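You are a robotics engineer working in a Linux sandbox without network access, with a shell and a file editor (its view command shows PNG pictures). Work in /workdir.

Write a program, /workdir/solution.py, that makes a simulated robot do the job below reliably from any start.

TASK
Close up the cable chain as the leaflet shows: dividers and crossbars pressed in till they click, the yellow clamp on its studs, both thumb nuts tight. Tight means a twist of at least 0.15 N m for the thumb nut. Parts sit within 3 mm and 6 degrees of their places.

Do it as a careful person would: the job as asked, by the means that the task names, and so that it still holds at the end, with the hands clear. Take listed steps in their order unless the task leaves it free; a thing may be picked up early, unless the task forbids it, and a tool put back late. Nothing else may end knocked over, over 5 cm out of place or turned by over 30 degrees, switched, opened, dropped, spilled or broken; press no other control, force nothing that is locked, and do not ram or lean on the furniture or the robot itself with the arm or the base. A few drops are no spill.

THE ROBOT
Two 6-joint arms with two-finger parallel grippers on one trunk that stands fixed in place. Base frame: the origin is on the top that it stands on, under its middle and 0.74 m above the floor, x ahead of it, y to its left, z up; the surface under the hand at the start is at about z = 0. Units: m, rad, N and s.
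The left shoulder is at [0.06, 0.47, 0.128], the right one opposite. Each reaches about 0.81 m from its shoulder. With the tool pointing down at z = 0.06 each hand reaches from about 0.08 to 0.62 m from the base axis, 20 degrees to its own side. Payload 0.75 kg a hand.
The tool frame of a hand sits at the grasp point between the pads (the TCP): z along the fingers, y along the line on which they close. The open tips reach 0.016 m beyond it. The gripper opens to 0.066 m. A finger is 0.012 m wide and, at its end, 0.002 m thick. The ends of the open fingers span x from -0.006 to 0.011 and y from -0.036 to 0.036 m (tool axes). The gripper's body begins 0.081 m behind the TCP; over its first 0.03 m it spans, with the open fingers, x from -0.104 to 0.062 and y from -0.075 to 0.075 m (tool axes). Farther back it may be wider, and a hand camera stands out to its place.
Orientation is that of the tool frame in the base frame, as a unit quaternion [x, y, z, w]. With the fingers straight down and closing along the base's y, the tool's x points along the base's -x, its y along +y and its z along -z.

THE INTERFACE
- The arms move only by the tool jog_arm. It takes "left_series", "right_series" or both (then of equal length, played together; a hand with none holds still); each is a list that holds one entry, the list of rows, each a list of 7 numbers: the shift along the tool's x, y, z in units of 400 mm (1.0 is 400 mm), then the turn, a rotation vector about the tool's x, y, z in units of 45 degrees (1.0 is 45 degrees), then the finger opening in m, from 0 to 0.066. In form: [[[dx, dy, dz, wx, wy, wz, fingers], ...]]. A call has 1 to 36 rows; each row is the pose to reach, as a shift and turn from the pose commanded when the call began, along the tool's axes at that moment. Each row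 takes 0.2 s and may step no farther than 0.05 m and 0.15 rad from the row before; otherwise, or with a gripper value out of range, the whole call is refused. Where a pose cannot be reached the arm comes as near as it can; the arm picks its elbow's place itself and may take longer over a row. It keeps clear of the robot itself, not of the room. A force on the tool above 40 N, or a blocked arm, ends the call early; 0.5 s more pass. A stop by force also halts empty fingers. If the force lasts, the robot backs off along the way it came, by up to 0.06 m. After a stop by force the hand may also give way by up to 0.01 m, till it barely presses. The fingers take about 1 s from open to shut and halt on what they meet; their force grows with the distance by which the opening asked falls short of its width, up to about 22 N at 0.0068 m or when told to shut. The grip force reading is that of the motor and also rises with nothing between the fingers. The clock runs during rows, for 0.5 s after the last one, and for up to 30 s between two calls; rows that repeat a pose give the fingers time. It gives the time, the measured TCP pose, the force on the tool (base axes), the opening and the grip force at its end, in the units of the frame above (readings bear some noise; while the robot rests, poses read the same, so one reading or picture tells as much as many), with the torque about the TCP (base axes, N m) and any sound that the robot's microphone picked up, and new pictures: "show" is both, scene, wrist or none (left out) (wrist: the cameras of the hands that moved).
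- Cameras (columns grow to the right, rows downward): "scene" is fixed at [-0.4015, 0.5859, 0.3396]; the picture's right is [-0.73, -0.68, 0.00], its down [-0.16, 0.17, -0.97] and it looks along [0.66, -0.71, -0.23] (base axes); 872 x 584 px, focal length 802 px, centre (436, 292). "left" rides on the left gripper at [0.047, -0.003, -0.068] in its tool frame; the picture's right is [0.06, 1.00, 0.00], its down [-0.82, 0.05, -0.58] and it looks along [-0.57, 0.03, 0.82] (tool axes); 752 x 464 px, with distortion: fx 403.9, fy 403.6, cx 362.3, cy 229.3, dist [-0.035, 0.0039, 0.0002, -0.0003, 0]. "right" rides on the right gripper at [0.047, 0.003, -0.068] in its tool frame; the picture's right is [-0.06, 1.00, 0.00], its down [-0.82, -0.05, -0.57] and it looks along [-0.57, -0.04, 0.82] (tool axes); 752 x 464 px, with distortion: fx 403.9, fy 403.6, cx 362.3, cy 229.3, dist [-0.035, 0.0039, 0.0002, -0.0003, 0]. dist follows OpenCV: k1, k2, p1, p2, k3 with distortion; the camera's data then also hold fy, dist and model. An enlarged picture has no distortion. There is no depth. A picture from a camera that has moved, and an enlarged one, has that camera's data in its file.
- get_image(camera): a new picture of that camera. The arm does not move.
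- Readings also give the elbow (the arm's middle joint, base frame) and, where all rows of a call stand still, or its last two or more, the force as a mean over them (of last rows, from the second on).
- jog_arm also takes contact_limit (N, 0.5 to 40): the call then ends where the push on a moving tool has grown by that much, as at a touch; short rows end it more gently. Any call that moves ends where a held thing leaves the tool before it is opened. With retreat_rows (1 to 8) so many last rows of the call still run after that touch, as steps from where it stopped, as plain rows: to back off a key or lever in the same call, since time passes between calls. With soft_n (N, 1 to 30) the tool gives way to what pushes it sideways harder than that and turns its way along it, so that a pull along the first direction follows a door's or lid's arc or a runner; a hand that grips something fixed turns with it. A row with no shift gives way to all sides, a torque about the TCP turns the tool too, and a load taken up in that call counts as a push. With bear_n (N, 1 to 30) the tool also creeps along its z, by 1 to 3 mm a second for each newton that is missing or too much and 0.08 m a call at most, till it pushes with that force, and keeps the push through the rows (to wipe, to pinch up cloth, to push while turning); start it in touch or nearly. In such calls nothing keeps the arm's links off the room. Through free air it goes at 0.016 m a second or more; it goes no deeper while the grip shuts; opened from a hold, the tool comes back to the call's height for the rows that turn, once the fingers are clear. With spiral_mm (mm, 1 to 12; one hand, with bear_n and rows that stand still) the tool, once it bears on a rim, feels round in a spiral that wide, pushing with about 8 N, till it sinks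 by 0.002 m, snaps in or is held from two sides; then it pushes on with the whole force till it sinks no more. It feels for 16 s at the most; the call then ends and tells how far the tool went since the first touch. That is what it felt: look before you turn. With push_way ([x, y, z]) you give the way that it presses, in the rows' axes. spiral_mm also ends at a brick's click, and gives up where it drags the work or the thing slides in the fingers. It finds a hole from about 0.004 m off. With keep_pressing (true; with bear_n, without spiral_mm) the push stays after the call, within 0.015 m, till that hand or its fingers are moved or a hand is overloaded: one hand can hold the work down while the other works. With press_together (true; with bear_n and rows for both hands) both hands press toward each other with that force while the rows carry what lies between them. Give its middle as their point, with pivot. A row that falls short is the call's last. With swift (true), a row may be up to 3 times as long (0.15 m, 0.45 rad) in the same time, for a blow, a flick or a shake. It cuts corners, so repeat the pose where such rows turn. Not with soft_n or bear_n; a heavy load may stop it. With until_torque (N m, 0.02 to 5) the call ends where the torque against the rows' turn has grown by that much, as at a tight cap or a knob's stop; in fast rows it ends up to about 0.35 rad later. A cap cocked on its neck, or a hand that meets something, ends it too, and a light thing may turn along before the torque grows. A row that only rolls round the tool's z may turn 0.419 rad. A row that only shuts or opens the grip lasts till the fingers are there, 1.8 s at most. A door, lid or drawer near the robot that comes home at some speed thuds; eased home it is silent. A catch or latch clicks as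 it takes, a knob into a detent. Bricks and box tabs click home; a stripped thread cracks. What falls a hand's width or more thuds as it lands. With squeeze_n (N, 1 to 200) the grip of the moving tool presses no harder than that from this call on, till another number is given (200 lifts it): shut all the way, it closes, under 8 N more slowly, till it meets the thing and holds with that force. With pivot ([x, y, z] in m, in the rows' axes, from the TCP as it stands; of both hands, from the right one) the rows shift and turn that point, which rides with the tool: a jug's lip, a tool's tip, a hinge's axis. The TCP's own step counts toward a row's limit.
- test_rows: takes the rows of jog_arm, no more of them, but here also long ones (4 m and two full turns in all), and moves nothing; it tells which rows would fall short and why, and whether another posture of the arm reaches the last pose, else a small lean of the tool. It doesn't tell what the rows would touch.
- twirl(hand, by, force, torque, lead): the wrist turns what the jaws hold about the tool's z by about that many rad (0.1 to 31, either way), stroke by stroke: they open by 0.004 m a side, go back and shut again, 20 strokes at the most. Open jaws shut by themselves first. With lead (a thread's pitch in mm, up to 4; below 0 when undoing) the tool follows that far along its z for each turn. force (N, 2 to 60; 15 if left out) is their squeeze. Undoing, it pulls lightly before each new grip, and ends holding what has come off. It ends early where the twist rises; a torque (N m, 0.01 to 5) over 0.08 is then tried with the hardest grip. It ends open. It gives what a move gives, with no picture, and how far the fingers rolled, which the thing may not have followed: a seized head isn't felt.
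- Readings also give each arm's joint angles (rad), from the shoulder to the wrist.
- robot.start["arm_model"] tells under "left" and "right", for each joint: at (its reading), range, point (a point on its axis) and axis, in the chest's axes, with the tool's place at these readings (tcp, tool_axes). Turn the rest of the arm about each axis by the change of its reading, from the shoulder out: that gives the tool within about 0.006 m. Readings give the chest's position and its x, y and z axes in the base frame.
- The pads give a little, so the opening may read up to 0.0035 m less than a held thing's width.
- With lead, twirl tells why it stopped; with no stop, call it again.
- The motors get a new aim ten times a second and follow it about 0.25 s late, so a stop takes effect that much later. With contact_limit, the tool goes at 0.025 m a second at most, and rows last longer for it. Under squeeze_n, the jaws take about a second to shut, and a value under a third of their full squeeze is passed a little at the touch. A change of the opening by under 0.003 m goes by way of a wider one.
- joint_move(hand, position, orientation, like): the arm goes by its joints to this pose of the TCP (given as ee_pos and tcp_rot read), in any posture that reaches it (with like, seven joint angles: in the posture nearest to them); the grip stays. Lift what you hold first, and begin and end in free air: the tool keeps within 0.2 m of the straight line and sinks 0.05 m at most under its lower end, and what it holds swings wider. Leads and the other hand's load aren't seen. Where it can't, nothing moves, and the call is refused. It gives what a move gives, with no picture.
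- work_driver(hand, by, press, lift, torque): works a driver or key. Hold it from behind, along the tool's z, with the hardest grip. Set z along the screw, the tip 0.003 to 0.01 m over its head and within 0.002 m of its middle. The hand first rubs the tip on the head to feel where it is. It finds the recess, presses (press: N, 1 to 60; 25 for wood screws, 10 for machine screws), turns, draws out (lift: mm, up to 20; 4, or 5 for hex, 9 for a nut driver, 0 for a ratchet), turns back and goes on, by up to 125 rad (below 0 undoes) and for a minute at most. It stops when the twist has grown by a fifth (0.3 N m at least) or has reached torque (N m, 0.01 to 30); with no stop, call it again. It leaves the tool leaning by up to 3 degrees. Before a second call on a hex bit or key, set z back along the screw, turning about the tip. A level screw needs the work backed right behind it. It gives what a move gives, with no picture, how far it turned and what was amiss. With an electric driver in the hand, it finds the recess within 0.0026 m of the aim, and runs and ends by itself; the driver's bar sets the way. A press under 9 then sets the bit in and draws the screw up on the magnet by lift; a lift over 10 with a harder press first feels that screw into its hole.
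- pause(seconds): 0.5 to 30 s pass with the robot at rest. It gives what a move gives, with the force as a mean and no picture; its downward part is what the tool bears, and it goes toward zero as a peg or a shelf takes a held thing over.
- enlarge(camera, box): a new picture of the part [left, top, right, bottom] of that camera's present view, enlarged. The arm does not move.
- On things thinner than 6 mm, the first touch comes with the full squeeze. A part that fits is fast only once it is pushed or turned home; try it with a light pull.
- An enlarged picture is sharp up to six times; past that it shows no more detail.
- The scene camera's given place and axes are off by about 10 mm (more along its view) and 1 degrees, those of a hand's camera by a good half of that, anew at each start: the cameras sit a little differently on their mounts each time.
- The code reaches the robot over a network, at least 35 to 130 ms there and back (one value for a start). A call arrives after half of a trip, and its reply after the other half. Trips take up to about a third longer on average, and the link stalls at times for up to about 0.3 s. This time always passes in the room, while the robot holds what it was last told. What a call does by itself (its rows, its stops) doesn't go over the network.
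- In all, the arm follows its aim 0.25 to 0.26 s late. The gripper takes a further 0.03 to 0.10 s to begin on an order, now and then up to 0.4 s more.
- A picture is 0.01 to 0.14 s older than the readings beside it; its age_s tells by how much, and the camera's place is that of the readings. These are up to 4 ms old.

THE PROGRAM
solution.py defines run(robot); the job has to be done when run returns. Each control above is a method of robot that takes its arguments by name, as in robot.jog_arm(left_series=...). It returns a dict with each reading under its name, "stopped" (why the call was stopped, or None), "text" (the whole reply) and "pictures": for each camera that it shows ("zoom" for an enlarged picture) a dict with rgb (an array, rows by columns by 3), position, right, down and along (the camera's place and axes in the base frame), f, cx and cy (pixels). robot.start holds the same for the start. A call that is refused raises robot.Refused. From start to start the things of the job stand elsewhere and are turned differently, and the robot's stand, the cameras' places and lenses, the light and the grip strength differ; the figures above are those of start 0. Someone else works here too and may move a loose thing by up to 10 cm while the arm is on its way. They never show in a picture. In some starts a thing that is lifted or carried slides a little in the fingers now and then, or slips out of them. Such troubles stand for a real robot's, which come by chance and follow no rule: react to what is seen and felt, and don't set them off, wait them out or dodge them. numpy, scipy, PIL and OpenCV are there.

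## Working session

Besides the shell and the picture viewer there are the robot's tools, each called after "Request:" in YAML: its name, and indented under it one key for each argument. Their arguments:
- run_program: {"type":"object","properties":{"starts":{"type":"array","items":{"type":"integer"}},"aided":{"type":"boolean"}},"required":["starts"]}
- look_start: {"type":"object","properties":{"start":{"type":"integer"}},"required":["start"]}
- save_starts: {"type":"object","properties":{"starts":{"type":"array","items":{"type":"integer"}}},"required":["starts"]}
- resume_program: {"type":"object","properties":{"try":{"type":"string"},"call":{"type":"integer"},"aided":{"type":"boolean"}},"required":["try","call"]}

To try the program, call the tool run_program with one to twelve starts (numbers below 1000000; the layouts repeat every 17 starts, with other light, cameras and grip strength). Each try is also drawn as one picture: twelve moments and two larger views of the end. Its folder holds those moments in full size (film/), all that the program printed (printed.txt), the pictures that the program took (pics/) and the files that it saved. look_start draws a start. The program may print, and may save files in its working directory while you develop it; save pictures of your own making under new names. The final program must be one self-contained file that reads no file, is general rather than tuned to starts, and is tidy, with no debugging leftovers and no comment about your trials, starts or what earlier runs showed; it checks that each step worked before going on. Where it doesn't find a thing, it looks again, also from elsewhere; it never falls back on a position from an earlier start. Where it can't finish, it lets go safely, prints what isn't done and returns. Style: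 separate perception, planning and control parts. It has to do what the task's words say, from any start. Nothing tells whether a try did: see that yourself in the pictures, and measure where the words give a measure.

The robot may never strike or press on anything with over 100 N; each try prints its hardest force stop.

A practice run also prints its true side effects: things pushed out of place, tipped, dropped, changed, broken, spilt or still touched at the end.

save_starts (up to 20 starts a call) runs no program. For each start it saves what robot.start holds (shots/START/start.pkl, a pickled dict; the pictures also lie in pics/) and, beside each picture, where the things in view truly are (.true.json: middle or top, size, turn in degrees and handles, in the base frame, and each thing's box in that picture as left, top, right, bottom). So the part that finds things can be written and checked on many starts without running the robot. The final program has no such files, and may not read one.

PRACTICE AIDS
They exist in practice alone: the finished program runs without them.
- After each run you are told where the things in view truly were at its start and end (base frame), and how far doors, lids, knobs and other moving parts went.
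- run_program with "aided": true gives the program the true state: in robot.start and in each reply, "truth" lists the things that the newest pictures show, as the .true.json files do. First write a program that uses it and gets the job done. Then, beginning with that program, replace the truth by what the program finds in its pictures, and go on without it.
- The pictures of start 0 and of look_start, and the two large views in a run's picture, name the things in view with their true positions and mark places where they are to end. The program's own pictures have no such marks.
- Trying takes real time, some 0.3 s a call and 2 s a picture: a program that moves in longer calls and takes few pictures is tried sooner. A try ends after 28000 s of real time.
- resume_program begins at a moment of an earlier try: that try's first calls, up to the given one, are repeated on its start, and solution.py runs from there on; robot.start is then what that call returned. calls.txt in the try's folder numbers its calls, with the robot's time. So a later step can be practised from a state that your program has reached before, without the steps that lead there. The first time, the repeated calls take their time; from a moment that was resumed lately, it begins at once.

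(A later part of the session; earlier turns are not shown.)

```bash
cd /workdir/dev && cat src/a_head.py src/b_solid.py src/c_models.py src/d_vision.py
```

```text
"""Close up a cable chain: dividers, crossbars, hose clamp and thumb nuts.

The arms are soft and read their own pose only roughly, so every precise move is steered by the
hand cameras: solid models of the parts are fitted to the edges in a picture, and the hand is
moved by the difference between where a part is and where it belongs.
"""
import functools
import itertools
import re

import cv2
import numpy as np
from scipy.spatial.transform import Rotation

MM = 0.001
NEVER = np.inf


class Mishap(Exception):
    """A step did not go as planned."""


class Impasse(Mishap):
    """A step cannot be done, and trying it again would not help."""


# ======================================================================================
# Geometry: poses are 4 x 4 matrices
# ======================================================================================

def pose(position=(0, 0, 0), rotvec=(0, 0, 0)):
    t = np.eye(4)
    t[:3, :3] = Rotation.from_rotvec(rotvec).as_matrix()
    t[:3, 3] = position
    return t


def shift(x=0.0, y=0.0, z=0.0):
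    return pose((x, y, z))


def turn(x=0.0, y=0.0, z=0.0):
    """A turn by a rotation vector in degrees."""
    return pose(rotvec=np.radians([x, y, z]))


def inverse(t):
    back = np.eye(4)
    back[:3, :3] = t[:3, :3].T
    back[:3, 3] = -t[:3, :3].T @ t[:3, 3]
    return back


def carry(t, points):
    return np.asarray(points) @ t[:3, :3].T + t[:3, 3]


def rotvec_of(t):
    return Rotation.from_matrix(t[:3, :3]).as_rotvec()


def twist_of(t):
    return np.r_[t[:3, 3], rotvec_of(t)]


def apart(a, b):
    """Distance and angle in degrees between two poses."""
    between = inverse(a) @ b
    return np.linalg.norm(between[:3, 3]), np.degrees(np.linalg.norm(rotvec_of(between)))


def heading(t):
    """Direction in degrees of a pose's x axis, seen from above."""
    return np.degrees(np.arctan2(t[1, 0], t[0, 0]))


def tilt(t):
    """Angle in degrees between a pose's z axis and the vertical."""
    return np.degrees(np.arccos(np.clip(t[2, 2], -1, 1)))


def wrap(angle, period=360.0):
    return (angle + period / 2) % period - period / 2


def unit(v):
    return v / np.maximum(np.linalg.norm(v, axis=-1, keepdims=True), 1e-12)


# ======================================================================================
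# Solid models
# ======================================================================================

# Typical colours of the materials; every picture gets its own gain and colour cast on top.
COLOURS = {
    'table': (115, 135, 115), 'shade': (56, 64, 55), 'plate': (66, 66, 62), 'grey': (171, 175, 167),
    'floor': (111, 111, 105), 'hole': (30, 32, 29), 'red': (140, 42, 39),
    'green': (66, 150, 98), 'blue': (56, 94, 152), 'brass': (192, 158, 57),
    'yellow': (194, 181, 57), 'steel': (135, 133, 121), 'stud': (118, 118, 107),
    'pin': (96, 96, 87), 'rack': (202, 197, 173), 'orange': (174, 105, 48),
    'finger': (30, 30, 26), 'nut': (70, 70, 66), 'bore': (77, 63, 15),
    'unknown': (100, 100, 100),
}
MATERIAL = {name: index for index, name in enumerate(COLOURS)}


class Solid:
    """A convex body between two matching rings of corners, given in mm."""

    def __init__(self, material, ring_a, ring_b, smooth=False):
        self.material = MATERIAL[material]
        self.corners = np.vstack([ring_a, ring_b]) * MM
        count = len(ring_a)
        ring = np.arange(count)
        after = (ring + 1) % count
        faces = [[i, j, j + count, i + count] for i, j in zip(ring, after)] + [ring, ring + count]
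        middle = self.corners.mean(0)
        self.normals, self.offsets = np.zeros((count + 2, 3)), np.zeros(count + 2)
        for k, face in enumerate(faces):
            points = self.corners[face]
            centre = points.mean(0)
            normal = unit(np.cross(points - centre, np.roll(points, -1, 0) - centre).sum(0))
            self.normals[k] = normal * np.sign(normal @ (centre - middle))
            self.offsets[k] = self.normals[k] @ centre
        self.ends = self.corners[np.vstack([np.c_[ring, after], np.c_[ring, after] + count,
                                            np.c_[after, after + count]])]
        self.sides = np.vstack([np.c_[ring, np.full(count, count)],
                                np.c_[ring, np.full(count, count + 1)], np.c_[ring, after]])
        self.sharp = np.r_[np.ones(2 * count, bool), np.full(count, not smooth)]

    def surface(self, spacing):
        """Points spread over the sides and the two ends."""
        def between(a, b):
            return np.linspace(a, b, 2 + int(np.linalg.norm(a - b, axis=-1).max() / spacing))

        first, last = np.split(self.corners, 2)
        rings = [*between(first, last), *(ring for end in (first, last)
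                                          for ring in between(end, end.mean(0))[1:-1])]
        return np.vstack([between(a, b)[:-1] for ring in rings
                          for a, b in zip(ring, np.roll(ring, 1, 0))])


def prism(material, outline, axis, low, high, smooth=False):
    outline = np.asarray(outline, float)
    return Solid(material, np.insert(outline, axis, low, 1), np.insert(outline, axis, high, 1),
                 smooth)


def box(material, x, y, z):
    return prism(material, [(x[0], y[0]), (x[1], y[0]), (x[1], y[1]), (x[0], y[1])], 2, *z)


def rod(material, centre, radius, axis, low, high, corners=20):
    angles = np.arange(corners) * 2 * np.pi / corners
    outline = centre + radius * np.c_[np.cos(angles), np.sin(angles)]
    return prism(material, outline, axis, low, high, smooth=True)


def around(centre, size):
    return centre - size / 2, centre + size / 2


class Model:
    """A rigid thing made of solids."""

    def __init__(self, solids):
        self.solids = solids
        self.ends = np.vstack([s.ends for s in solids])
        self.sharp = np.concatenate([s.sharp for s in solids])
        self.owner = np.concatenate([np.full(len(s.ends), k) for k, s in enumerate(solids)])
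        self.side_normals = np.vstack([s.normals[s.sides] for s in solids])
        self.corners = np.vstack([s.corners for s in solids])
        self.first_corner = np.cumsum([0] + [len(s.corners) for s in solids[:-1]])
        self.normals = np.vstack([s.normals for s in solids])
        self.offsets = np.concatenate([s.offsets for s in solids])
        self.first_face = np.cumsum([0] + [len(s.offsets) for s in solids[:-1]])
        self.low, self.high = self.corners.min(0), self.corners.max(0)

    def surface(self):
        return np.vstack([solid.surface(4 * MM) for solid in self.solids])

    def distance(self, points, enough):
        """How near the points come to the model, up to `enough`; negative if one is inside."""
        near = points[np.all((points > self.low - enough) & (points < self.high + enough), 1)]
        if not len(near):
            return enough
        beyond = self.normals @ near.T - self.offsets[:, None]
        return min(enough, np.maximum.reduceat(beyond, self.first_face).min())


def clearance(points, things, enough):
    """How near the points come to things given as pairs of model and pose, up to `enough`."""
    return min((model.distance(carry(inverse(placed), points), enough) for model, placed in things),
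               default=enough)


# The station is the chain with its hoses and end plate, and the rack in front of it. Its frame
# lies on the table under the middle of the chain, x across the chain and y along it. Sizes: mm.
PITCH = 60
OPEN_LINKS = (-150, -90, -30, 30, 90)
CLOSED_LINK = 150
SLOTS = [(x, y) for y in (90, -30, -150) for x in (17, -17)]
RACK_X = -150
RACK_TOP = 11
RACK_PLACES = (110, 66, 22, -22, -66, -110)
STUDS = [(-58, -215), (58, -215)]
STUD_TOP = 48
WALL_TOP = 54


def link_solids(y):
    solids = [box('floor', (-50, 50), around(y, 30), (2, 8))]
    for s in (-1, 1):
        side = [(-19.5, 0), (19.5, 0), (29.8, 14.4), (29.8, 39.6), (25.2, 46), (-25.2, 46),
                (-29.8, 39.6), (-29.8, 14.4)]
        solids.append(prism('plate', np.add(side, (y, 0)), 0, s * 50, s * 57))
        for t in (-1, 1):
            tooth = np.array([(7.5, 46), (25.2, 46), (19.5, 54), (8.5, 54), (7.5, 53)]) * (t, 1)
            solids.append(prism('plate', tooth + (y, 0), 0, s * 50, s * 57))
        solids.append(rod('plate', (y - PITCH / 2, 25), 21, 0, s * 57, s * 58.8))
        solids.append(rod('pin', (y - PITCH / 2, 25), 6, 0, s * 58.8, s * 60, 12))
    return solids


def station_model():
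    solids = [solid for y in (CLOSED_LINK, *OPEN_LINKS) for solid in link_solids(y)]
    solids += [box('hole', around(x, 5.1), around(y, 15), (7, 8.01)) for x, y in SLOTS]
    solids += [box('stud', around(RACK_X, 15), around(y, 5.1), (RACK_TOP - 1, RACK_TOP + 0.01))
               for y in RACK_PLACES]
    for colour, x in (('blue', -34), ('green', 0), ('red', 34)):
        solids.append(rod(colour, (x, 16), 8, 1, -250, 200))
        for y, s in ((200, 1), (-250, -1)):
            solids.append(rod('brass', (x, 16), 8.8, 1, y, y + s * 12))
            solids.append(rod('brass', (x, 16), 6.3, 1, y + s * 12, y + s * 24))
    for s, stud in zip((-1, 1), STUDS):
        solids += [rod('stud', stud, 3, 2, 15.6, 47.6, 12),
                   box('steel', (s * 57, s * 74.5), around(CLOSED_LINK, 29), (0, 4.4)),
                   box('steel', (s * 50.3, s * 56.5), (-200, -181), (3, 39.7)),
                   box('grey', (s * 49, s * 57), around(CLOSED_LINK, 14.2), (46, 53.6))]
    return Model(solids + [
        box('grey', (-49, 49), around(CLOSED_LINK, 21.8), (46.4, 53.6)),
        box('yellow', (-72, 72), around(-215, 24), (3, 15.6)),
        box('steel', (-75, 75), (-262, -181), (0, 3)),
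        box('rack', around(RACK_X, 34), (-125, 125), (3, RACK_TOP)),
        box('rack', around(RACK_X, 34), (-139, 139), (0, 3)),
        box('shade', (-50, 50), (-181, 165), (-1, 0.05))])


def fingers_model(gap):
    """Both fingers in the hand's frame at an opening in m."""
    half, solids = gap / 2 / MM, []
    for s in (-1, 1):
        tip = [(-2.55, 0, 16), (7.55, 0, 16), (7.55, 1.5, 16), (-2.55, 1.5, 16)]
        root = [(-22.9, 5.66, -40), (18.3, 5.66, -40), (18.3, 27.1, -40), (-22.9, 27.1, -40)]
        solids.append(Solid('finger', *(np.add(ring, (0, half, 0)) * (1, s, 1)
                                        for ring in (tip, root))))
        solids.append(box('unknown', (-30, 22), (s * (half + 5), s * (half + 60)), (-47, -37)))
    return Model(solids)


STATION = station_model()
FINGERTIP = np.array([2.5, 0, 16]) * MM

# Each loose part has its frame in its middle, with z up when it is fitted.
DIVIDER = Model([
    prism('orange', [(-13, -15), (13, -15), (13, 19), (10, 22), (-10, 22), (-13, 19)], 1, -2, 2),
    box('orange', (-7, 7), (-2, 2), (-22, -15))])
CROSSBAR = Model([box('grey', (-10.9, 10.9), (-49, 49), (-3.7, 3.7)),
                  box('grey', (-7.1, 7.1), (49, 57), (-3.8, 3.8)),
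                  box('grey', (-7.1, 7.1), (-57, -49), (-3.8, 3.8))])
CLAMP = Model([box('yellow', (-12, 12), (-72, 72), (0, 9))]
              + [box('yellow', (-12, 12), y, (-9, 0))
                 for y in ((-72, -42.4), (-25.6, -8.4), (8.4, 25.6), (42.4, 72))]
              + [rod('bore', (0, y), 3.55, 2, 8, 9.01, 16) for y in (-58, 58)])
NUT = Model([rod('nut', (0, 0), 12.05, 2, -3, 8, 12), rod('brass', (0, 0), 9.1, 2, -8, -3, 12),
             rod('hole', (0, 0), 3.3, 2, 7, 8.01, 12)])


# The leaflet is a folded card with its frame in the middle of its front foot.
LEAFLET = Model([prism('unknown', [(0, 0), (193, 0), (128, 265)], 1, -210, 210)])

# The fixed parts of the robot, in the base frame.
ROBOT = Model([rod('unknown', (0, 0), 47, 2, 0, 45, 12), rod('unknown', (0, 0), 36, 2, 0, 100, 12),
               prism('unknown', [(-20, 90), (20, 90), (-130, 500), (-170, 500)], 1, -20, 20)]
              + [rod('unknown', (60, y), radius, 2, 0, top, 12) for y in (-470, 470)
                 for radius, top in ((108, 15), (56, 170))])
# ======================================================================================
# Perception: cameras, ray casting and fitting models to pictures
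# ======================================================================================

PALETTE = np.log(np.array(list(COLOURS.values()), float) + 12)
LUMINANCE = np.ones(3) / 3
SHADOWLESS = np.eye(3) - 0.5 * LUMINANCE    # halves what lightness adds to a colour's logarithm


class Picture:
    """One picture with its lens and the pose that its camera is said to have."""

    def __init__(self, data):
        self.rgb = np.asarray(data['rgb']).astype(np.float32)
        self.height, self.width = self.rgb.shape[:2]
        self.focal = np.array([data['f'], data.get('fy', data['f'])], float)
        self.centre = np.array([data['cx'], data['cy']], float) - 0.5
        self.k1, self.k2, self.p1, self.p2, self.k3 = data.get('dist', np.zeros(5))
        axes = np.column_stack([data['right'], data['down'], data['along']])
        self.stated = pose(data['position'], Rotation.from_matrix(axes).as_rotvec())
        self.soft = cv2.GaussianBlur(self.rgb, (0, 0), 0.7)

    def _distort(self, xy):
        x, y = xy[..., 0], xy[..., 1]
        r2 = np.minimum(x * x + y * y, 2.5)
        radial = 1 + r2 * (self.k1 + r2 * (self.k2 + r2 * self.k3))
        return np.stack([x * radial + 2 * self.p1 * x * y + self.p2 * (r2 + 2 * x * x),
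                         y * radial + 2 * self.p2 * x * y + self.p1 * (r2 + 2 * y * y)], -1)

    def project(self, points):
        xy = points[..., :2] / np.maximum(points[..., 2:], 0.005)
        return self._distort(xy) * self.focal + self.centre

    def rays(self, pixels):
        """Directions with unit depth through the given pixels."""
        seen = (np.asarray(pixels, float) - self.centre) / self.focal
        xy = seen.copy()
        for _ in range(4):
            xy += seen - self._distort(xy)
        return np.concatenate([xy, np.ones_like(xy[..., :1])], -1)

    def holds(self, pixels, margin=0):
        return np.all((pixels >= margin)
                      & (pixels <= np.array([self.width, self.height]) - 1 - margin), -1)

    def colours(self, pixels, image=None):
        """Interpolated colours at an array (n, m, 2) of pixel positions."""
        return cv2.remap(self.soft if image is None else image, pixels.astype(np.float32), None,
                         cv2.INTER_LINEAR, borderMode=cv2.BORDER_REPLICATE)


class Hits:
    """What rays meet first among things, given as pairs of model and pose in the camera frame.

    `ground` is a pose in the camera frame whose x-y plane is the table top.
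    """

    def __init__(self, rays, things, ground):
        up = ground[:3, 2]
        slope = rays @ up
        self.depth = np.where(slope < -1e-3, ground[:3, 3] @ up / np.minimum(slope, -1e-3), 9.0)
        self.material = np.full(len(rays), MATERIAL['table'])
        self.normal = np.tile(up, (len(rays), 1))
        self.thing = np.full(len(rays), -1)
        self.solid = np.full(len(rays), -1)
        for index, (model, placed) in enumerate(things):
            self._cast(rays, index, model, placed)
        self.upward = self.normal @ up

    def _cast(self, rays, index, model, placed):
        eye = inverse(placed)[:3, 3]
        corners = carry(placed, model.corners)
        flat = corners[:, :2] / np.maximum(corners[:, 2:], 1e-4)
        lows = np.minimum.reduceat(flat, model.first_corner)
        highs = np.maximum.reduceat(flat, model.first_corner)
        farthest = np.maximum.reduceat(corners[:, 2], model.first_corner)
        x, y = rays[:, 0].copy(), rays[:, 1].copy()
        local = rays @ placed[:3, :3]
        for k, solid in enumerate(model.solids):
            if farthest[k] < 0.005:
                continue
            near = np.flatnonzero((x >= lows[k, 0]) & (x <= highs[k, 0])
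                                  & (y >= lows[k, 1]) & (y <= highs[k, 1]))
            if not len(near):
                continue
            slope = local[near] @ solid.normals.T
            slope[np.abs(slope) < 1e-12] = 1e-12
            reach = (solid.offsets - solid.normals @ eye) / slope
            entries = np.where(slope < 0, reach, -np.inf)
            entry = entries.max(1)
            hit = ((entry < np.where(slope > 0, reach, np.inf).min(1)) & (entry > 0)
                   & (entry < self.depth[near]))
            near = near[hit]
            self.depth[near] = entry[hit]
            self.material[near] = solid.material
            self.normal[near] = solid.normals[entries[hit].argmax(1)] @ placed[:3, :3].T
            self.thing[near], self.solid[near] = index, k

    def expected(self):
        """Logarithm of the colour to expect: faces are darker the less they face the ceiling."""
        return PALETTE[self.material] + 0.55 * (np.clip(self.upward, 0, 1)[:, None] - 1)


class Outline:
    """Points on the visible edges of one thing, with the colours to expect on their two sides."""

    def __init__(self, picture, things, ground, which=0, spacing=5.0, clear=2.0):
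        model, placed = things[which]
        edge, along = self._spread(picture, model, placed, spacing)
        direction = model.ends[edge, 1] - model.ends[edge, 0]
        points = model.ends[edge, 0] + along[:, None] * direction
        seen = carry(placed, points)
        pixels = picture.project(seen)
        tangent = unit(picture.project(carry(placed, points + 1e-4 * unit(direction))) - pixels)
        normals = tangent[:, ::-1] * [1, -1]
        offsets = np.array([-clear, -0.3, 0.3, clear])
        hits = Hits(picture.rays(pixels + offsets[:, None, None] * normals).reshape(-1, 3),
                    things, ground)
        material, depth = hits.material.reshape(4, -1), hits.depth.reshape(4, -1)
        colour = hits.expected().reshape(4, -1, 3)
        own = ((hits.thing.reshape(4, -1) == which)
               & (hits.solid.reshape(4, -1) == model.owner[edge]))
        keep = ((own[1] | own[2]) & (np.minimum(depth[1], depth[2]) > seen[:, 2] - 3 * MM)
                & (material[0] == material[1]) & (material[2] == material[3])
                & (np.abs(colour[0] - colour[1]).max(1) < 0.25)
                & (np.abs(colour[2] - colour[3]).max(1) < 0.25)
                & (np.linalg.norm(np.exp(colour[1]) - np.exp(colour[2]), axis=1) > 17)
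                & np.all(material != MATERIAL['unknown'], 0))
        for side in (1, 2):
            keep &= own[side] | (material[side] != MATERIAL['finger'])
        self.edge, self.along = edge[keep], along[keep]
        self.points, self.normals = points[keep], normals[keep]
        self.colours = colour[1:3, keep]
        self.crease = (own[1] & own[2])[keep]

    @staticmethod
    def _spread(picture, model, placed, spacing):
        """Edge numbers and fractions along them for points about `spacing` pixels apart."""
        eye = inverse(placed)[:3, 3]
        facing = np.einsum('esk,ek->es', model.side_normals, eye - model.ends[:, 0]) > 0
        edges = np.flatnonzero(np.where(model.sharp, facing.any(1), facing.sum(1) == 1))
        ends = carry(placed, model.ends[edges])
        length = np.linalg.norm(ends[:, 1] - ends[:, 0], axis=1)
        probes = np.maximum(3, length / (0.4 * MM)).astype(int)
        edge = np.repeat(np.arange(len(edges)), probes)
        first = np.cumsum(probes) - probes
        along = (np.arange(len(edge)) - first[edge] + 0.5) / probes[edge]
        points = ends[edge, 0] + along[:, None] * (ends[edge, 1] - ends[edge, 0])
        pixels = picture.project(points)
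        steps = np.r_[0, np.linalg.norm(np.diff(pixels, axis=0), axis=1)]
        steps[first] = steps[first + 1]
        usable = (points[:, 2] > 0.02) & picture.holds(pixels, 4)
        marks = np.floor(np.cumsum(steps * usable) / spacing)
        chosen = np.r_[False, np.diff(marks) > 0]
        return edges[edge[chosen]], along[chosen]

    def match(self, picture, placed, reach):
        """Look up to `reach` pixels across each edge for the colour step that it should make.

        Returns for each point the offsets of the likeliest steps, how well each one matches
        (0 to 1) and how crisp it is.
        """
        pixels = picture.project(carry(placed, self.points))
        offsets = np.arange(-reach - 3, reach + 3.1, 0.5)
        line = pixels[:, None] + offsets[None, :, None] * self.normals[:, None]
        aside = 1.2 * (self.normals[:, ::-1] * [1, -1])[:, None]
        profile = (picture.colours(line - aside) + picture.colours(line)
                   + picture.colours(line + aside)) / 3
        logs = np.log(profile + 12)
        before, after = logs[:, 2:-10], logs[:, 10:-2]
        cast = np.median(np.r_[logs[:, :len(offsets) // 2 - 3].mean(1) - self.colours[0],
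                               logs[:, len(offsets) // 2 + 4:].mean(1) - self.colours[1]], axis=0)
        wanted = (self.colours[1] - self.colours[0]) @ SHADOWLESS
        step = np.einsum('ntk,nk->nt', (after - before) @ SHADOWLESS,
                         wanted / np.square(wanted).sum(1, keepdims=True))
        step[self.crease] = np.abs(step[self.crease])
        misfit = 0.0
        for seen, colour in ((before, self.colours[0]), (after, self.colours[1])):
            error = seen - (colour + cast)[:, None]
            light = error @ LUMINANCE
            misfit += (light / 0.7) ** 2 + np.square((error - light[..., None]) / 0.45).sum(2)
        way = unit(profile[:, 10:-2] - profile[:, 2:-10])
        slope = np.einsum('ntk,ntk->nt', profile[:, 7:-5] - profile[:, 5:-7], way)
        a, b, c = slope[:, :-2], slope[:, 1:-1], slope[:, 2:]
        distinct = np.linalg.norm(after - before, axis=2) > 0.15
        score = (np.clip(step, 0, 1) * np.exp(-misfit / 2) * distinct)[:, 1:-1]
        score *= (b >= a) & (b > c) & (b > 2.0) & (score > 0.06) & picture.holds(line[:, 7:-7], 2)
        places = offsets[7:-7] + np.clip(0.25 * (a - c) / np.minimum(a - 2 * b + c, -1e-6), -1, 1)
        best = np.argsort(-score, axis=1)[:, :1 + reach // 3]
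        return (np.take_along_axis(values, best, 1)
                for values in (places, score, np.clip(b / 12, 0.1, 1)))

    def rates(self, picture, placed):
        """How far each point moves across its edge (pixels) with each change of the pose."""
        seen = carry(placed, self.points)
        across = self.normals * picture.focal / seen[:, 2:]
        pull = np.c_[across, -(across * seen[:, :2]).sum(1) / seen[:, 2]] @ placed[:3, :3]
        return np.c_[pull, np.cross(self.points, pull)]

    def shares(self):
        """Weights by which all directions of the outline count alike, and creases less."""
        spread = np.linalg.inv(self.normals.T @ self.normals + 10 * np.eye(2))
        rarity = np.einsum('nk,nk->n', self.normals @ spread, self.normals)
        rarity[self.crease] *= 0.3
        return rarity / rarity.sum()


class Fit:
    """The pose of a thing, and how well a picture bears it out.

    `support` is the share of its outline that was found, `count` the number of those points.
    """

    def __init__(self, placed, support=0.0, count=0, doubt=np.eye(6)):
        self.placed, self.support, self.count, self.doubt = placed, support, count, doubt
        self.merit = support ** 2 * count


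SCATTER = np.vstack([np.zeros(6), np.random.default_rng(0).standard_normal((47, 6))])


def settle(picture, outline, placed, guess, prior, reach):
    """Bring an outline onto the edges within `reach` pixels of it.

    Robust Gauss-Newton steps run from many scattered poses at once, and the best outcome wins.
    """
    places, score, crispness = outline.match(picture, placed, reach)
    weight = crispness * score / (score.max(1, keepdims=True) + 1e-9)
    rates = outline.rates(picture, placed)
    products = np.einsum('ni,nj->nij', rates, rates).reshape(-1, 36)
    strayed = twist_of(inverse(guess) @ placed)
    spread = np.linalg.inv(products.mean(0).reshape(6, 6) / (0.3 * reach) ** 2 + prior)
    steps = SCATTER[:1 if reach <= 3 else None] @ np.linalg.cholesky(spread).T
    for scale in np.geomspace(max(0.3 * reach, 1.5), 0.9, 8):
        error = (steps @ rates.T)[..., None] - places
        trust = weight / np.square(scale + np.square(error) / scale)
        normal = (trust.sum(2) @ products).reshape(-1, 6, 6) + prior
        slope = (trust * error).sum(2) @ rates + (steps + strayed) @ prior
        steps -= np.linalg.solve(normal, slope[..., None])[..., 0]
    error = np.abs((steps @ rates.T)[..., None] - places)
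    merit = (np.sqrt(score) * np.exp(-np.square(error) / 2)).max(2) @ outline.shares()
    surprise = ((steps + strayed) @ prior * (steps + strayed)).sum(1)
    best = np.argmax(merit - 0.05 * np.log1p(surprise / 4))
    agree = np.any((score > 0) & (error[best] < 1.0), 1)
    return Fit(placed @ pose(*np.split(steps[best], 2)), agree @ outline.shares(), agree.sum(),
               np.linalg.inv(normal[best]))


def fit_edges(picture, model, guess, slack, others=(), ground=None, reaches=(12, 6, 3),
              start=None, spacing=5.0):
    """Fit a model's pose in the camera frame to the edges in a picture.

    `slack` tells how far (m and rad, in the model's axes) the pose may lie from `guess`, as six
    numbers or as a covariance. Without `ground` the table is the model's own x-y plane.
    """
    prior = np.linalg.inv(slack if np.ndim(slack) == 2 else np.diag(np.square(slack)))
    fit = Fit(guess if start is None else start)
    for reach in reaches:
        outline = Outline(picture, [(model, fit.placed), *others],
                          fit.placed if ground is None else ground, spacing=spacing)
        if len(outline.points) < 8:
            return Fit(guess)
        fit = settle(picture, outline, fit.placed, guess, prior, reach)
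    return fit
```

```bash
cd /workdir/dev && cat src/e_arm.py
```

```text
# ======================================================================================
# Control: kinematics, calibration and moves
# ======================================================================================

SIDES = ('left', 'right')
MOVING_JOINTS = [0, 1, 3, 4, 5, 6]
TRIM_JOINTS = {(0, 4, 5): 1.0, (0, 3, 5): 0.7, (0, 2, 5): 0.3}    # and how finely they move
SHOULDER, WRIST_ROLL = np.eye(6)[[1, 5]]
DOWN = np.diag([-1.0, 1.0, -1.0, 1.0])
WIDE_OPEN = 0.066


class Kinematics:
    """An arm's chain of joints as the robot describes it."""

    def __init__(self, description, chest):
        self.rest, self.limits, points, axes = (np.array(description[key])[MOVING_JOINTS]
                                                for key in ('at', 'range', 'point', 'axis'))
        self.points, self.axes = points + chest, unit(axes)
        self.skews = np.cross(np.eye(3), self.axes[:, None])
        tool = Rotation.from_matrix(np.array(description['tool_axes']).T)
        self.tool = pose(np.add(description['tcp'], chest), tool.as_rotvec())

    def forward(self, joints):
        """The tool's pose and its Jacobian in the base frame."""
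        t, step, points, axes = np.eye(4), np.eye(4), np.zeros((6, 3)), np.zeros((6, 3))
        for k, (angle, skew) in enumerate(zip(joints - self.rest, self.skews)):
            points[k], axes[k] = carry(t, self.points[k]), t[:3, :3] @ self.axes[k]
            step[:3, :3] = np.eye(3) + np.sin(angle) * skew + (1 - np.cos(angle)) * skew @ skew
            step[:3, 3] = self.points[k] - step[:3, :3] @ self.points[k]
            t = t @ step
        t = t @ self.tool
        return t, np.vstack([np.cross(axes, t[:3, 3] - points).T, axes.T])

    def solve(self, target, joints):
        """The joint angles next to the given ones that come closest to the target."""
        joints = joints.copy()
        for _ in range(25):
            reached, jacobian = self.forward(joints)
            miss = np.r_[target[:3, 3] - reached[:3, 3], rotvec_of(target @ inverse(reached))]
            if np.abs(miss).max() < 1e-5:
                break
            step = np.linalg.solve(jacobian.T @ jacobian + 1e-6 * np.eye(6), jacobian.T @ miss)
            joints += step / max(1.0, np.abs(step).max() / 0.5)
        return joints

    def rough_posture(self, target):
        """Joint angles with the elbow up from which to solve for a pose."""
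        way = target[:3, 3] - self.points[0]
        rest_way = self.tool[:3, 3] - self.points[0]
        swing = wrap(np.arctan2(way[1], way[0]) - np.arctan2(rest_way[1], rest_way[0]), 2 * np.pi)
        joints = np.array([self.rest[0] + swing * self.axes[0, 2], 0.4, 1.2, 0.0, 1.5, 0.0])
        roll = rotvec_of(inverse(self.forward(joints)[0]) @ target)[2]
        joints[5] = roll * np.sign(self.axes[5] @ self.tool[:3, 2])
        return joints


class Calibration:
    """A Kalman filter for the station's true pose and for what each arm misreads.

    An arm's errors are six joint offsets, the give of shoulder and elbow under their load, and
    a small displacement of the hand on the wrist.
    """

    ARM_DOUBT = np.r_[[0.035] * 6, 0.015, 0.015, [1.2 * MM] * 3, [0.006] * 3]
    STATION_DOUBT = np.array([0.03, 0.03, 0.002, 0.003, 0.003, 0.1])
    DRIFT = np.r_[[0.001] * 6, 0, 0, [0.3 * MM] * 3, [0.0005] * 3]
    SLOT = {'left': slice(6, 20), 'right': slice(20, 34)}

    def __init__(self, kinematics):
        self.kinematics = kinematics
        self.state = np.zeros(34)
        self.doubt = np.diag(np.r_[self.STATION_DOUBT, self.ARM_DOUBT, self.ARM_DOUBT] ** 2)
        self.first_guess = np.eye(4)
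        self.last_joints = {}

    @property
    def station(self):
        return self.first_guess @ pose(self.state[:3], self.state[3:6])

    def hand(self, side, joints):
        """Where the hand truly is at these joint readings, and how that depends on the state."""
        errors, arm = self.state[self.SLOT[side]], self.kinematics[side]
        load = -arm.forward(joints)[1][2, 1:3]
        tool, jacobian = arm.forward(joints + errors[:6] + np.r_[0, errors[6:8] * load, 0, 0, 0])
        change = np.zeros((6, len(self.state)))
        change[:, self.SLOT[side]] = np.c_[jacobian, jacobian[:, 1:3] * load,
                                           np.kron(np.eye(2), tool[:3, :3])]
        return tool @ pose(errors[8:11], errors[11:]), change

    def joints(self, side, hand, near):
        """The joint readings at which the hand truly has this pose."""
        arm, joints = self.kinematics[side], near
        for _ in range(3):
            error = inverse(self.hand(side, joints)[0]) @ arm.forward(joints)[0]
            joints = arm.solve(hand @ error, joints)
        return joints

    def _expect(self, side, joints):
        """The station's pose in the hand's frame, and how that changes with the state."""
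        hand, change = self.hand(side, joints)
        station = self.station
        at_station = change[:3] + np.cross(change[3:].T, (station - hand)[:3, 3]).T
        change = -np.vstack([station[:3, :3].T @ at_station, station[:3, :3].T @ change[3:]])
        change[:, :6] = np.eye(6)
        return inverse(hand) @ station, change

    def sighting_doubt(self, side, joints):
        """A generous covariance for where the station will be seen from the hand."""
        change, doubt = self._expect(side, joints)[1], self.doubt.copy()
        doubt[self.SLOT[side], self.SLOT[side]] += np.diag(self.DRIFT ** 2)
        return 16 * change @ doubt @ change.T

    def learn(self, side, joints, seen, doubt):
        """Take in the station's pose as seen from the hand, with that sighting's covariance."""
        travel = np.abs(joints - self.last_joints.get(side, joints)).max()
        self.last_joints[side] = joints
        slot = self.SLOT[side]
        self.doubt[slot, slot] += np.diag(self.DRIFT ** 2) * min(0.1 + 2 * travel, 1.0)
        before = self.state.copy()
        for _ in range(3):
            expected, change = self._expect(side, joints)
            miss = twist_of(inverse(expected) @ seen) + change @ (self.state - before)
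            gain = self.doubt @ change.T @ np.linalg.inv(change @ self.doubt @ change.T + doubt)
            self.state = before + gain @ miss
        self.doubt = self.doubt - gain @ change @ self.doubt


class Ear:
    """The sounds of parts that snap in or pop out again."""

    def __init__(self):
        self.sounds, self.mark = [], 0

    def listen(self, reply):
        self.sounds += re.findall('snap|pop', reply.get('heard') or '')

    def await_click(self):
        self.mark = len(self.sounds)

    @property
    def has_clicked(self):
        """Whether the awaited click has come, with no part popping out after it."""
        return self.sounds[self.mark:][-1:] == ['snap']

    @property
    def snapped_in(self):
        return self.sounds.count('snap') - self.sounds.count('pop')


class Arm:
    """One arm's readings and moves. Its poses are true poses of the hand in the station's frame.

    Friction holds each joint until its command leads it by more than a band around a neutral
    value; at the shoulder both grow with the hand's reach. `bias` is a running correction to the
    neutral values, and `command` an estimate of the last command.
    """

    NEUTRAL = np.array([0.0, 0.0037, -0.006, 0.0, -0.0006, 0.0])
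    BAND = np.array([0.0024, 0.0057, 0.007, 0.002, 0.0033, 0.003])
    NEUTRAL_BY_REACH, BAND_BY_REACH = -0.058 * SHOULDER, 0.029 * SHOULDER
    BIAS_RANGE = np.array([0.01, 0.008, 0.012, 0.02, 0.016, 0.012])
    STIFFNESS = np.array([270.0, 225.0])

    def __init__(self, robot, side, calibration, ear):
        self.robot, self.side, self.calibration, self.ear = robot, side, calibration, ear
        self.kinematics = calibration.kinematics[side]
        self.opening = WIDE_OPEN
        self.bias = np.zeros(6)
        self.stopped = None
        self.read(robot.start)
        self.command = self.joints.copy()

    def read(self, reply):
        """Take over a reply; the joints are blended from the rounded pose and angles in it."""
        self.reply = reply
        angles = np.array(reply[self.side + '_joint angles'])[MOVING_JOINTS]
        tool, jacobian = self.kinematics.forward(angles)
        read = Rotation.from_quat(reply[self.side + '_tcp_rot']).as_rotvec()
        miss = np.r_[reply[self.side + '_ee_pos'] - tool[:3, 3],
                     rotvec_of(pose(rotvec=read) @ inverse(tool))]
        weighted = jacobian.T * [100, 100, 100, 1, 1, 1]
        self.joints = angles + np.linalg.solve(weighted @ jacobian + np.eye(6), weighted @ miss)
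        self.gap = reply[self.side + '_finger_gap']
        self.twist = -np.dot(reply[self.side + '_moment'], tool[:3, 2])
        self.ear.listen(reply)

    def hand_at(self, joints):
        return inverse(self.calibration.station) @ self.calibration.hand(self.side, joints)[0]

    @property
    def hand(self):
        return self.hand_at(self.joints)

    @property
    def fingertips(self):
        return carry(self.hand, FINGERTIP)

    @property
    def shoulder(self):
        return carry(inverse(self.calibration.station), self.kinematics.points[1])

    @property
    def lag(self):
        return self.command - self.joints

    def posture(self, hand):
        """The joint readings at which the hand has this pose, or None if it is out of reach."""
        hand = self.calibration.station @ hand
        joints = self.calibration.joints(self.side, hand, self.kinematics.rough_posture(hand))
        distance, angle = apart(self.calibration.hand(self.side, joints)[0], hand)
        limits = self.kinematics.limits
        inside = np.all((joints > limits[:, 0] + 0.08) & (joints < limits[:, 1] - 0.08))
        return joints if inside and distance < MM and angle < 0.5 else None

    def levers(self, joints):
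        """How far the hand sinks with each joint's turn."""
        return -self.kinematics.forward(joints)[1][2]

    def lead_for(self, way=0.0, share=1.0, joints=None):
        """The lead that moves each joint the given way, or that rests it where that is zero."""
        reach = self.levers(self.joints if joints is None else joints)[1]
        return (self.NEUTRAL + self.NEUTRAL_BY_REACH * reach + self.bias
                + share * np.sign(way) * (self.BAND + self.BAND_BY_REACH * reach))

    def _learn_bias(self, change):
        self.bias = np.clip(self.bias + change, -self.BIAS_RANGE, self.BIAS_RANGE)

    def _rows(self, commands):
        """The commands with more put in between wherever a step is too long for one row."""
        rows, before = [], self.command
        for command in commands:
            distance, angle = apart(*(self.kinematics.forward(c)[0] for c in (before, command)))
            only_rolls = np.abs(command - before)[:5].max() < 1e-9
            count = 1 + int(max(distance / 0.049, angle / (23.5 if only_rolls else 8.4)))
            rows += list(np.linspace(before, command, count + 1)[1:])
            before = command
        return rows

    def _series(self, commands):
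        """Joint commands as the rows that the robot takes."""
        back = inverse(self.kinematics.forward(self.command)[0])
        twists = [twist_of(back @ self.kinematics.forward(c)[0]) for c in commands]
        return {self.side + '_series': [[
            [*(t[:3] / 0.4).tolist(), *(t[3:] / (np.pi / 4)).tolist(), float(self.opening)]
            for t in twists]]}

    def meets_itself(self, hand):
        """Whether the robot would refuse a pose, or one a little beyond, to keep clear of itself."""
        inward = unit((self.shoulder - hand[:3, 3]) * (1, 1, 0))
        joints = self.posture(shift(*(4 * MM * inward - (0, 0, 4 * MM))) @ hand)
        if joints is None or joints[2] < 2.35:
            return False
        rows = np.linspace(self.command, joints, 4)[1:]
        return 'row 3:' in self.robot.test_rows(**self._series(rows))['text']

    def _call(self, control, **arguments):
        try:
            self.read(control(**arguments))
        except self.robot.Refused as refusal:
            raise Mishap(f'{self.side} arm refused a move: {refusal}') from refusal

    def anchor(self):
        """Rest the arm where it is by an absolute command, so that the command is known exactly."""
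        self.command = self.joints + self.lead_for()
        tool = self.kinematics.forward(self.command)[0]
        self._call(self.robot.joint_move, hand=self.side, position=tool[:3, 3].tolist(),
                   orientation=Rotation.from_matrix(tool[:3, :3]).as_quat().tolist(),
                   like=np.insert(self.joints, 2, 0.0).tolist())

    def play(self, commands, **options):
        """Run through joint commands, one a row. Tells whether they ran to their end."""
        commands = self._rows(commands)
        for first in range(0, len(commands), 36):
            part = commands[first:first + 36]
            self._call(self.robot.jog_arm, **self._series(part), **options)
            self.command, self.stopped = part[-1], self.reply['stopped']
            if self.stopped or 'out of reach' in self.reply['text']:
                self.anchor()
            if self.stopped:
                return False
        return True

    def must_play(self, commands):
        if not self.play(commands):
            raise Mishap(f'{self.side} arm {self.stopped}')

    def line(self, start, end, step):
        """Postures that lead the tool in a straight line, starting and ending gently."""
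        a, b = self.kinematics.forward(start)[0], self.kinematics.forward(end)[0]
        length = np.linalg.norm(b[:3, 3] - a[:3, 3])
        sweep = np.abs(end - start)
        rolling = max(sweep[3], abs(end[5] - start[5] - (end[0] - start[0])), sweep[5] - sweep[0])
        count = int(np.ceil(1.25 * max(length / step, apart(a, b)[1] / 7.5, rolling / 0.14, 0.1)))
        postures = []
        for share in np.arange(1, count + 1) / count:
            share = 0.5 * share + 0.5 * share * share * (3 - 2 * share)
            joints = start + share * (end - start)
            target = self.kinematics.forward(joints)[0]
            target[:3, 3] = a[:3, 3] + share * (b[:3, 3] - a[:3, 3])
            postures.append(self.kinematics.solve(target, joints))
        return postures

    def move(self, *hands, step=0.045):
        """Go through free air in straight lines, with the lead that each joint's friction asks for."""
        path, before = [self.joints], self.hand
        for hand in hands:
            distance, angle = apart(before, hand)
            goal = (self.calibration.joints(self.side, self.calibration.station @ hand, path[-1])
                    if distance < 0.03 and angle < 10 else self.posture(hand))
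            if goal is None:
                raise Mishap(f'{self.side} arm cannot reach its goal')
            path += self.line(path[-1], goal, step)
            before = hand
        commands, way, held = [], np.zeros(6), self.joints
        for joints in path[1:]:
            moves = np.abs(joints - held) > 0.001
            way, held = np.where(moves, joints - held, way), np.where(moves, joints, held)
            commands.append(joints + self.lead_for(way, joints=joints))
        self.must_play(commands + commands[-1:])
        if apart(self.hand, hands[-1])[0] > 0.025:
            raise Mishap(f'{self.side} arm is held up')
        steady = (path[-1] - path[-4:][0]) * np.sign(way) > 0.01
        self._learn_bias(0.35 * (self.lag - self.lead_for(way)) * steady)

    def grip(self, opening):
        self.opening = opening
        self.must_play([self.command])

    def relax(self, bearing=0.0):
        """Stop pushing, wherever the hand is. With `bearing` near 1 it is about to sink."""
        self.must_play([self.joints + self.lead_for(SHOULDER, bearing)])

    def unwind(self):
        """Turn back any joint that stands near the end of its range."""
        limits = self.kinematics.limits
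        self.must_play([np.clip(self.command, limits[:, 0] + 0.15, limits[:, 1] - 0.15)])

    def landing(self, held, goal, radius):
        """How far from a goal a held frame would land if the shoulder alone lowered it.

        The third number is the turn about the vertical as an arc of the given radius. Also gives
        how the three change with each joint.
        """
        hand, goal = self.calibration.station @ self.hand, self.calibration.station @ goal
        jacobian = self.kinematics.forward(self.joints)[1]
        rates = jacobian[:3] + np.cross(jacobian[3:].T, hand[:3, :3] @ held[:3, 3]).T
        fall = np.c_[np.eye(2), -rates[:2, 1] / rates[2, 1]]
        miss = np.r_[fall @ (hand @ held - goal)[:3, 3], rotvec_of(hand @ held @ inverse(goal))[2]]
        scale = np.array([1, 1, radius])
        return miss * scale, np.vstack([fall @ rates, jacobian[5]]) * scale[:, None]

    def aim(self, held, goal, radius, tolerance=0.5 * MM, tries=10):
        """Trim the three joints best fit for it until the held frame would land on the goal.

        The robot overlooks tiny changes of its command, so each trim comes with a nudge to the
        shoulder that stays within that joint's friction.
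        """
        bias = self.bias
        for attempt in range(tries):
            miss, rates = self.landing(held, goal, radius)
            if np.abs(miss).max() < tolerance * (1 + 0.06 * attempt):
                return
            chosen = max(TRIM_JOINTS, key=lambda k: TRIM_JOINTS[k] * abs(np.linalg.det(rates[:, k])))
            way = np.zeros(6)
            way[list(chosen)] = -np.linalg.solve(rates[:, chosen], miss)
            way *= np.abs(way) * np.linalg.norm(rates, axis=0) > 0.7 * tolerance
            command = self.joints + 0.9 * way + self.lead_for(way, 0.7)
            self.must_play([command - 0.008 * SHOULDER, command])
            self._learn_bias(0.25 * (self.lag - self.lead_for(way, 0.7)) * (way != 0))
        self.bias = bias

    def sink(self, depth, force=0.0):
        """Lower the hand by the shoulder alone, and press with a force where it is held up."""
        levers = self.levers(self.joints)
        way = SHOULDER * max(depth, 0.3 * MM) / levers[1]
        start = self.joints + self.lead_for(way)
        way[1:3] += force * levers[1:3] / self.STIFFNESS
        self.must_play([start + way / 2, start + way])
        overshoot = max(0.0, self.lead_for(way)[1] - self.lag[1])
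        self._learn_bias(-0.5 * overshoot * SHOULDER)

    def slide(self, way, force):
        """Shift the hand some way while it presses down with a force."""
        goal = self.calibration.joints(self.side, self.calibration.station @ way @ self.hand, self.joints)
        lead = self.lead_for(goal - self.joints)
        lead[1:3] += force * self.levers(self.joints)[1:3] / self.STIFFNESS
        self.must_play(np.linspace(self.joints, goal, 11) + lead)

    def roll(self, angle, pace=0.4, **options):
        """Turn the hand about its own axis, by `pace` rad a row. Tells whether it went all the way."""
        count = max(1, int(np.ceil(abs(angle) / pace)))
        end = self.command + WRIST_ROLL * angle
        return self.play(np.linspace(self.command, end, count + 1)[1:], **options)
```

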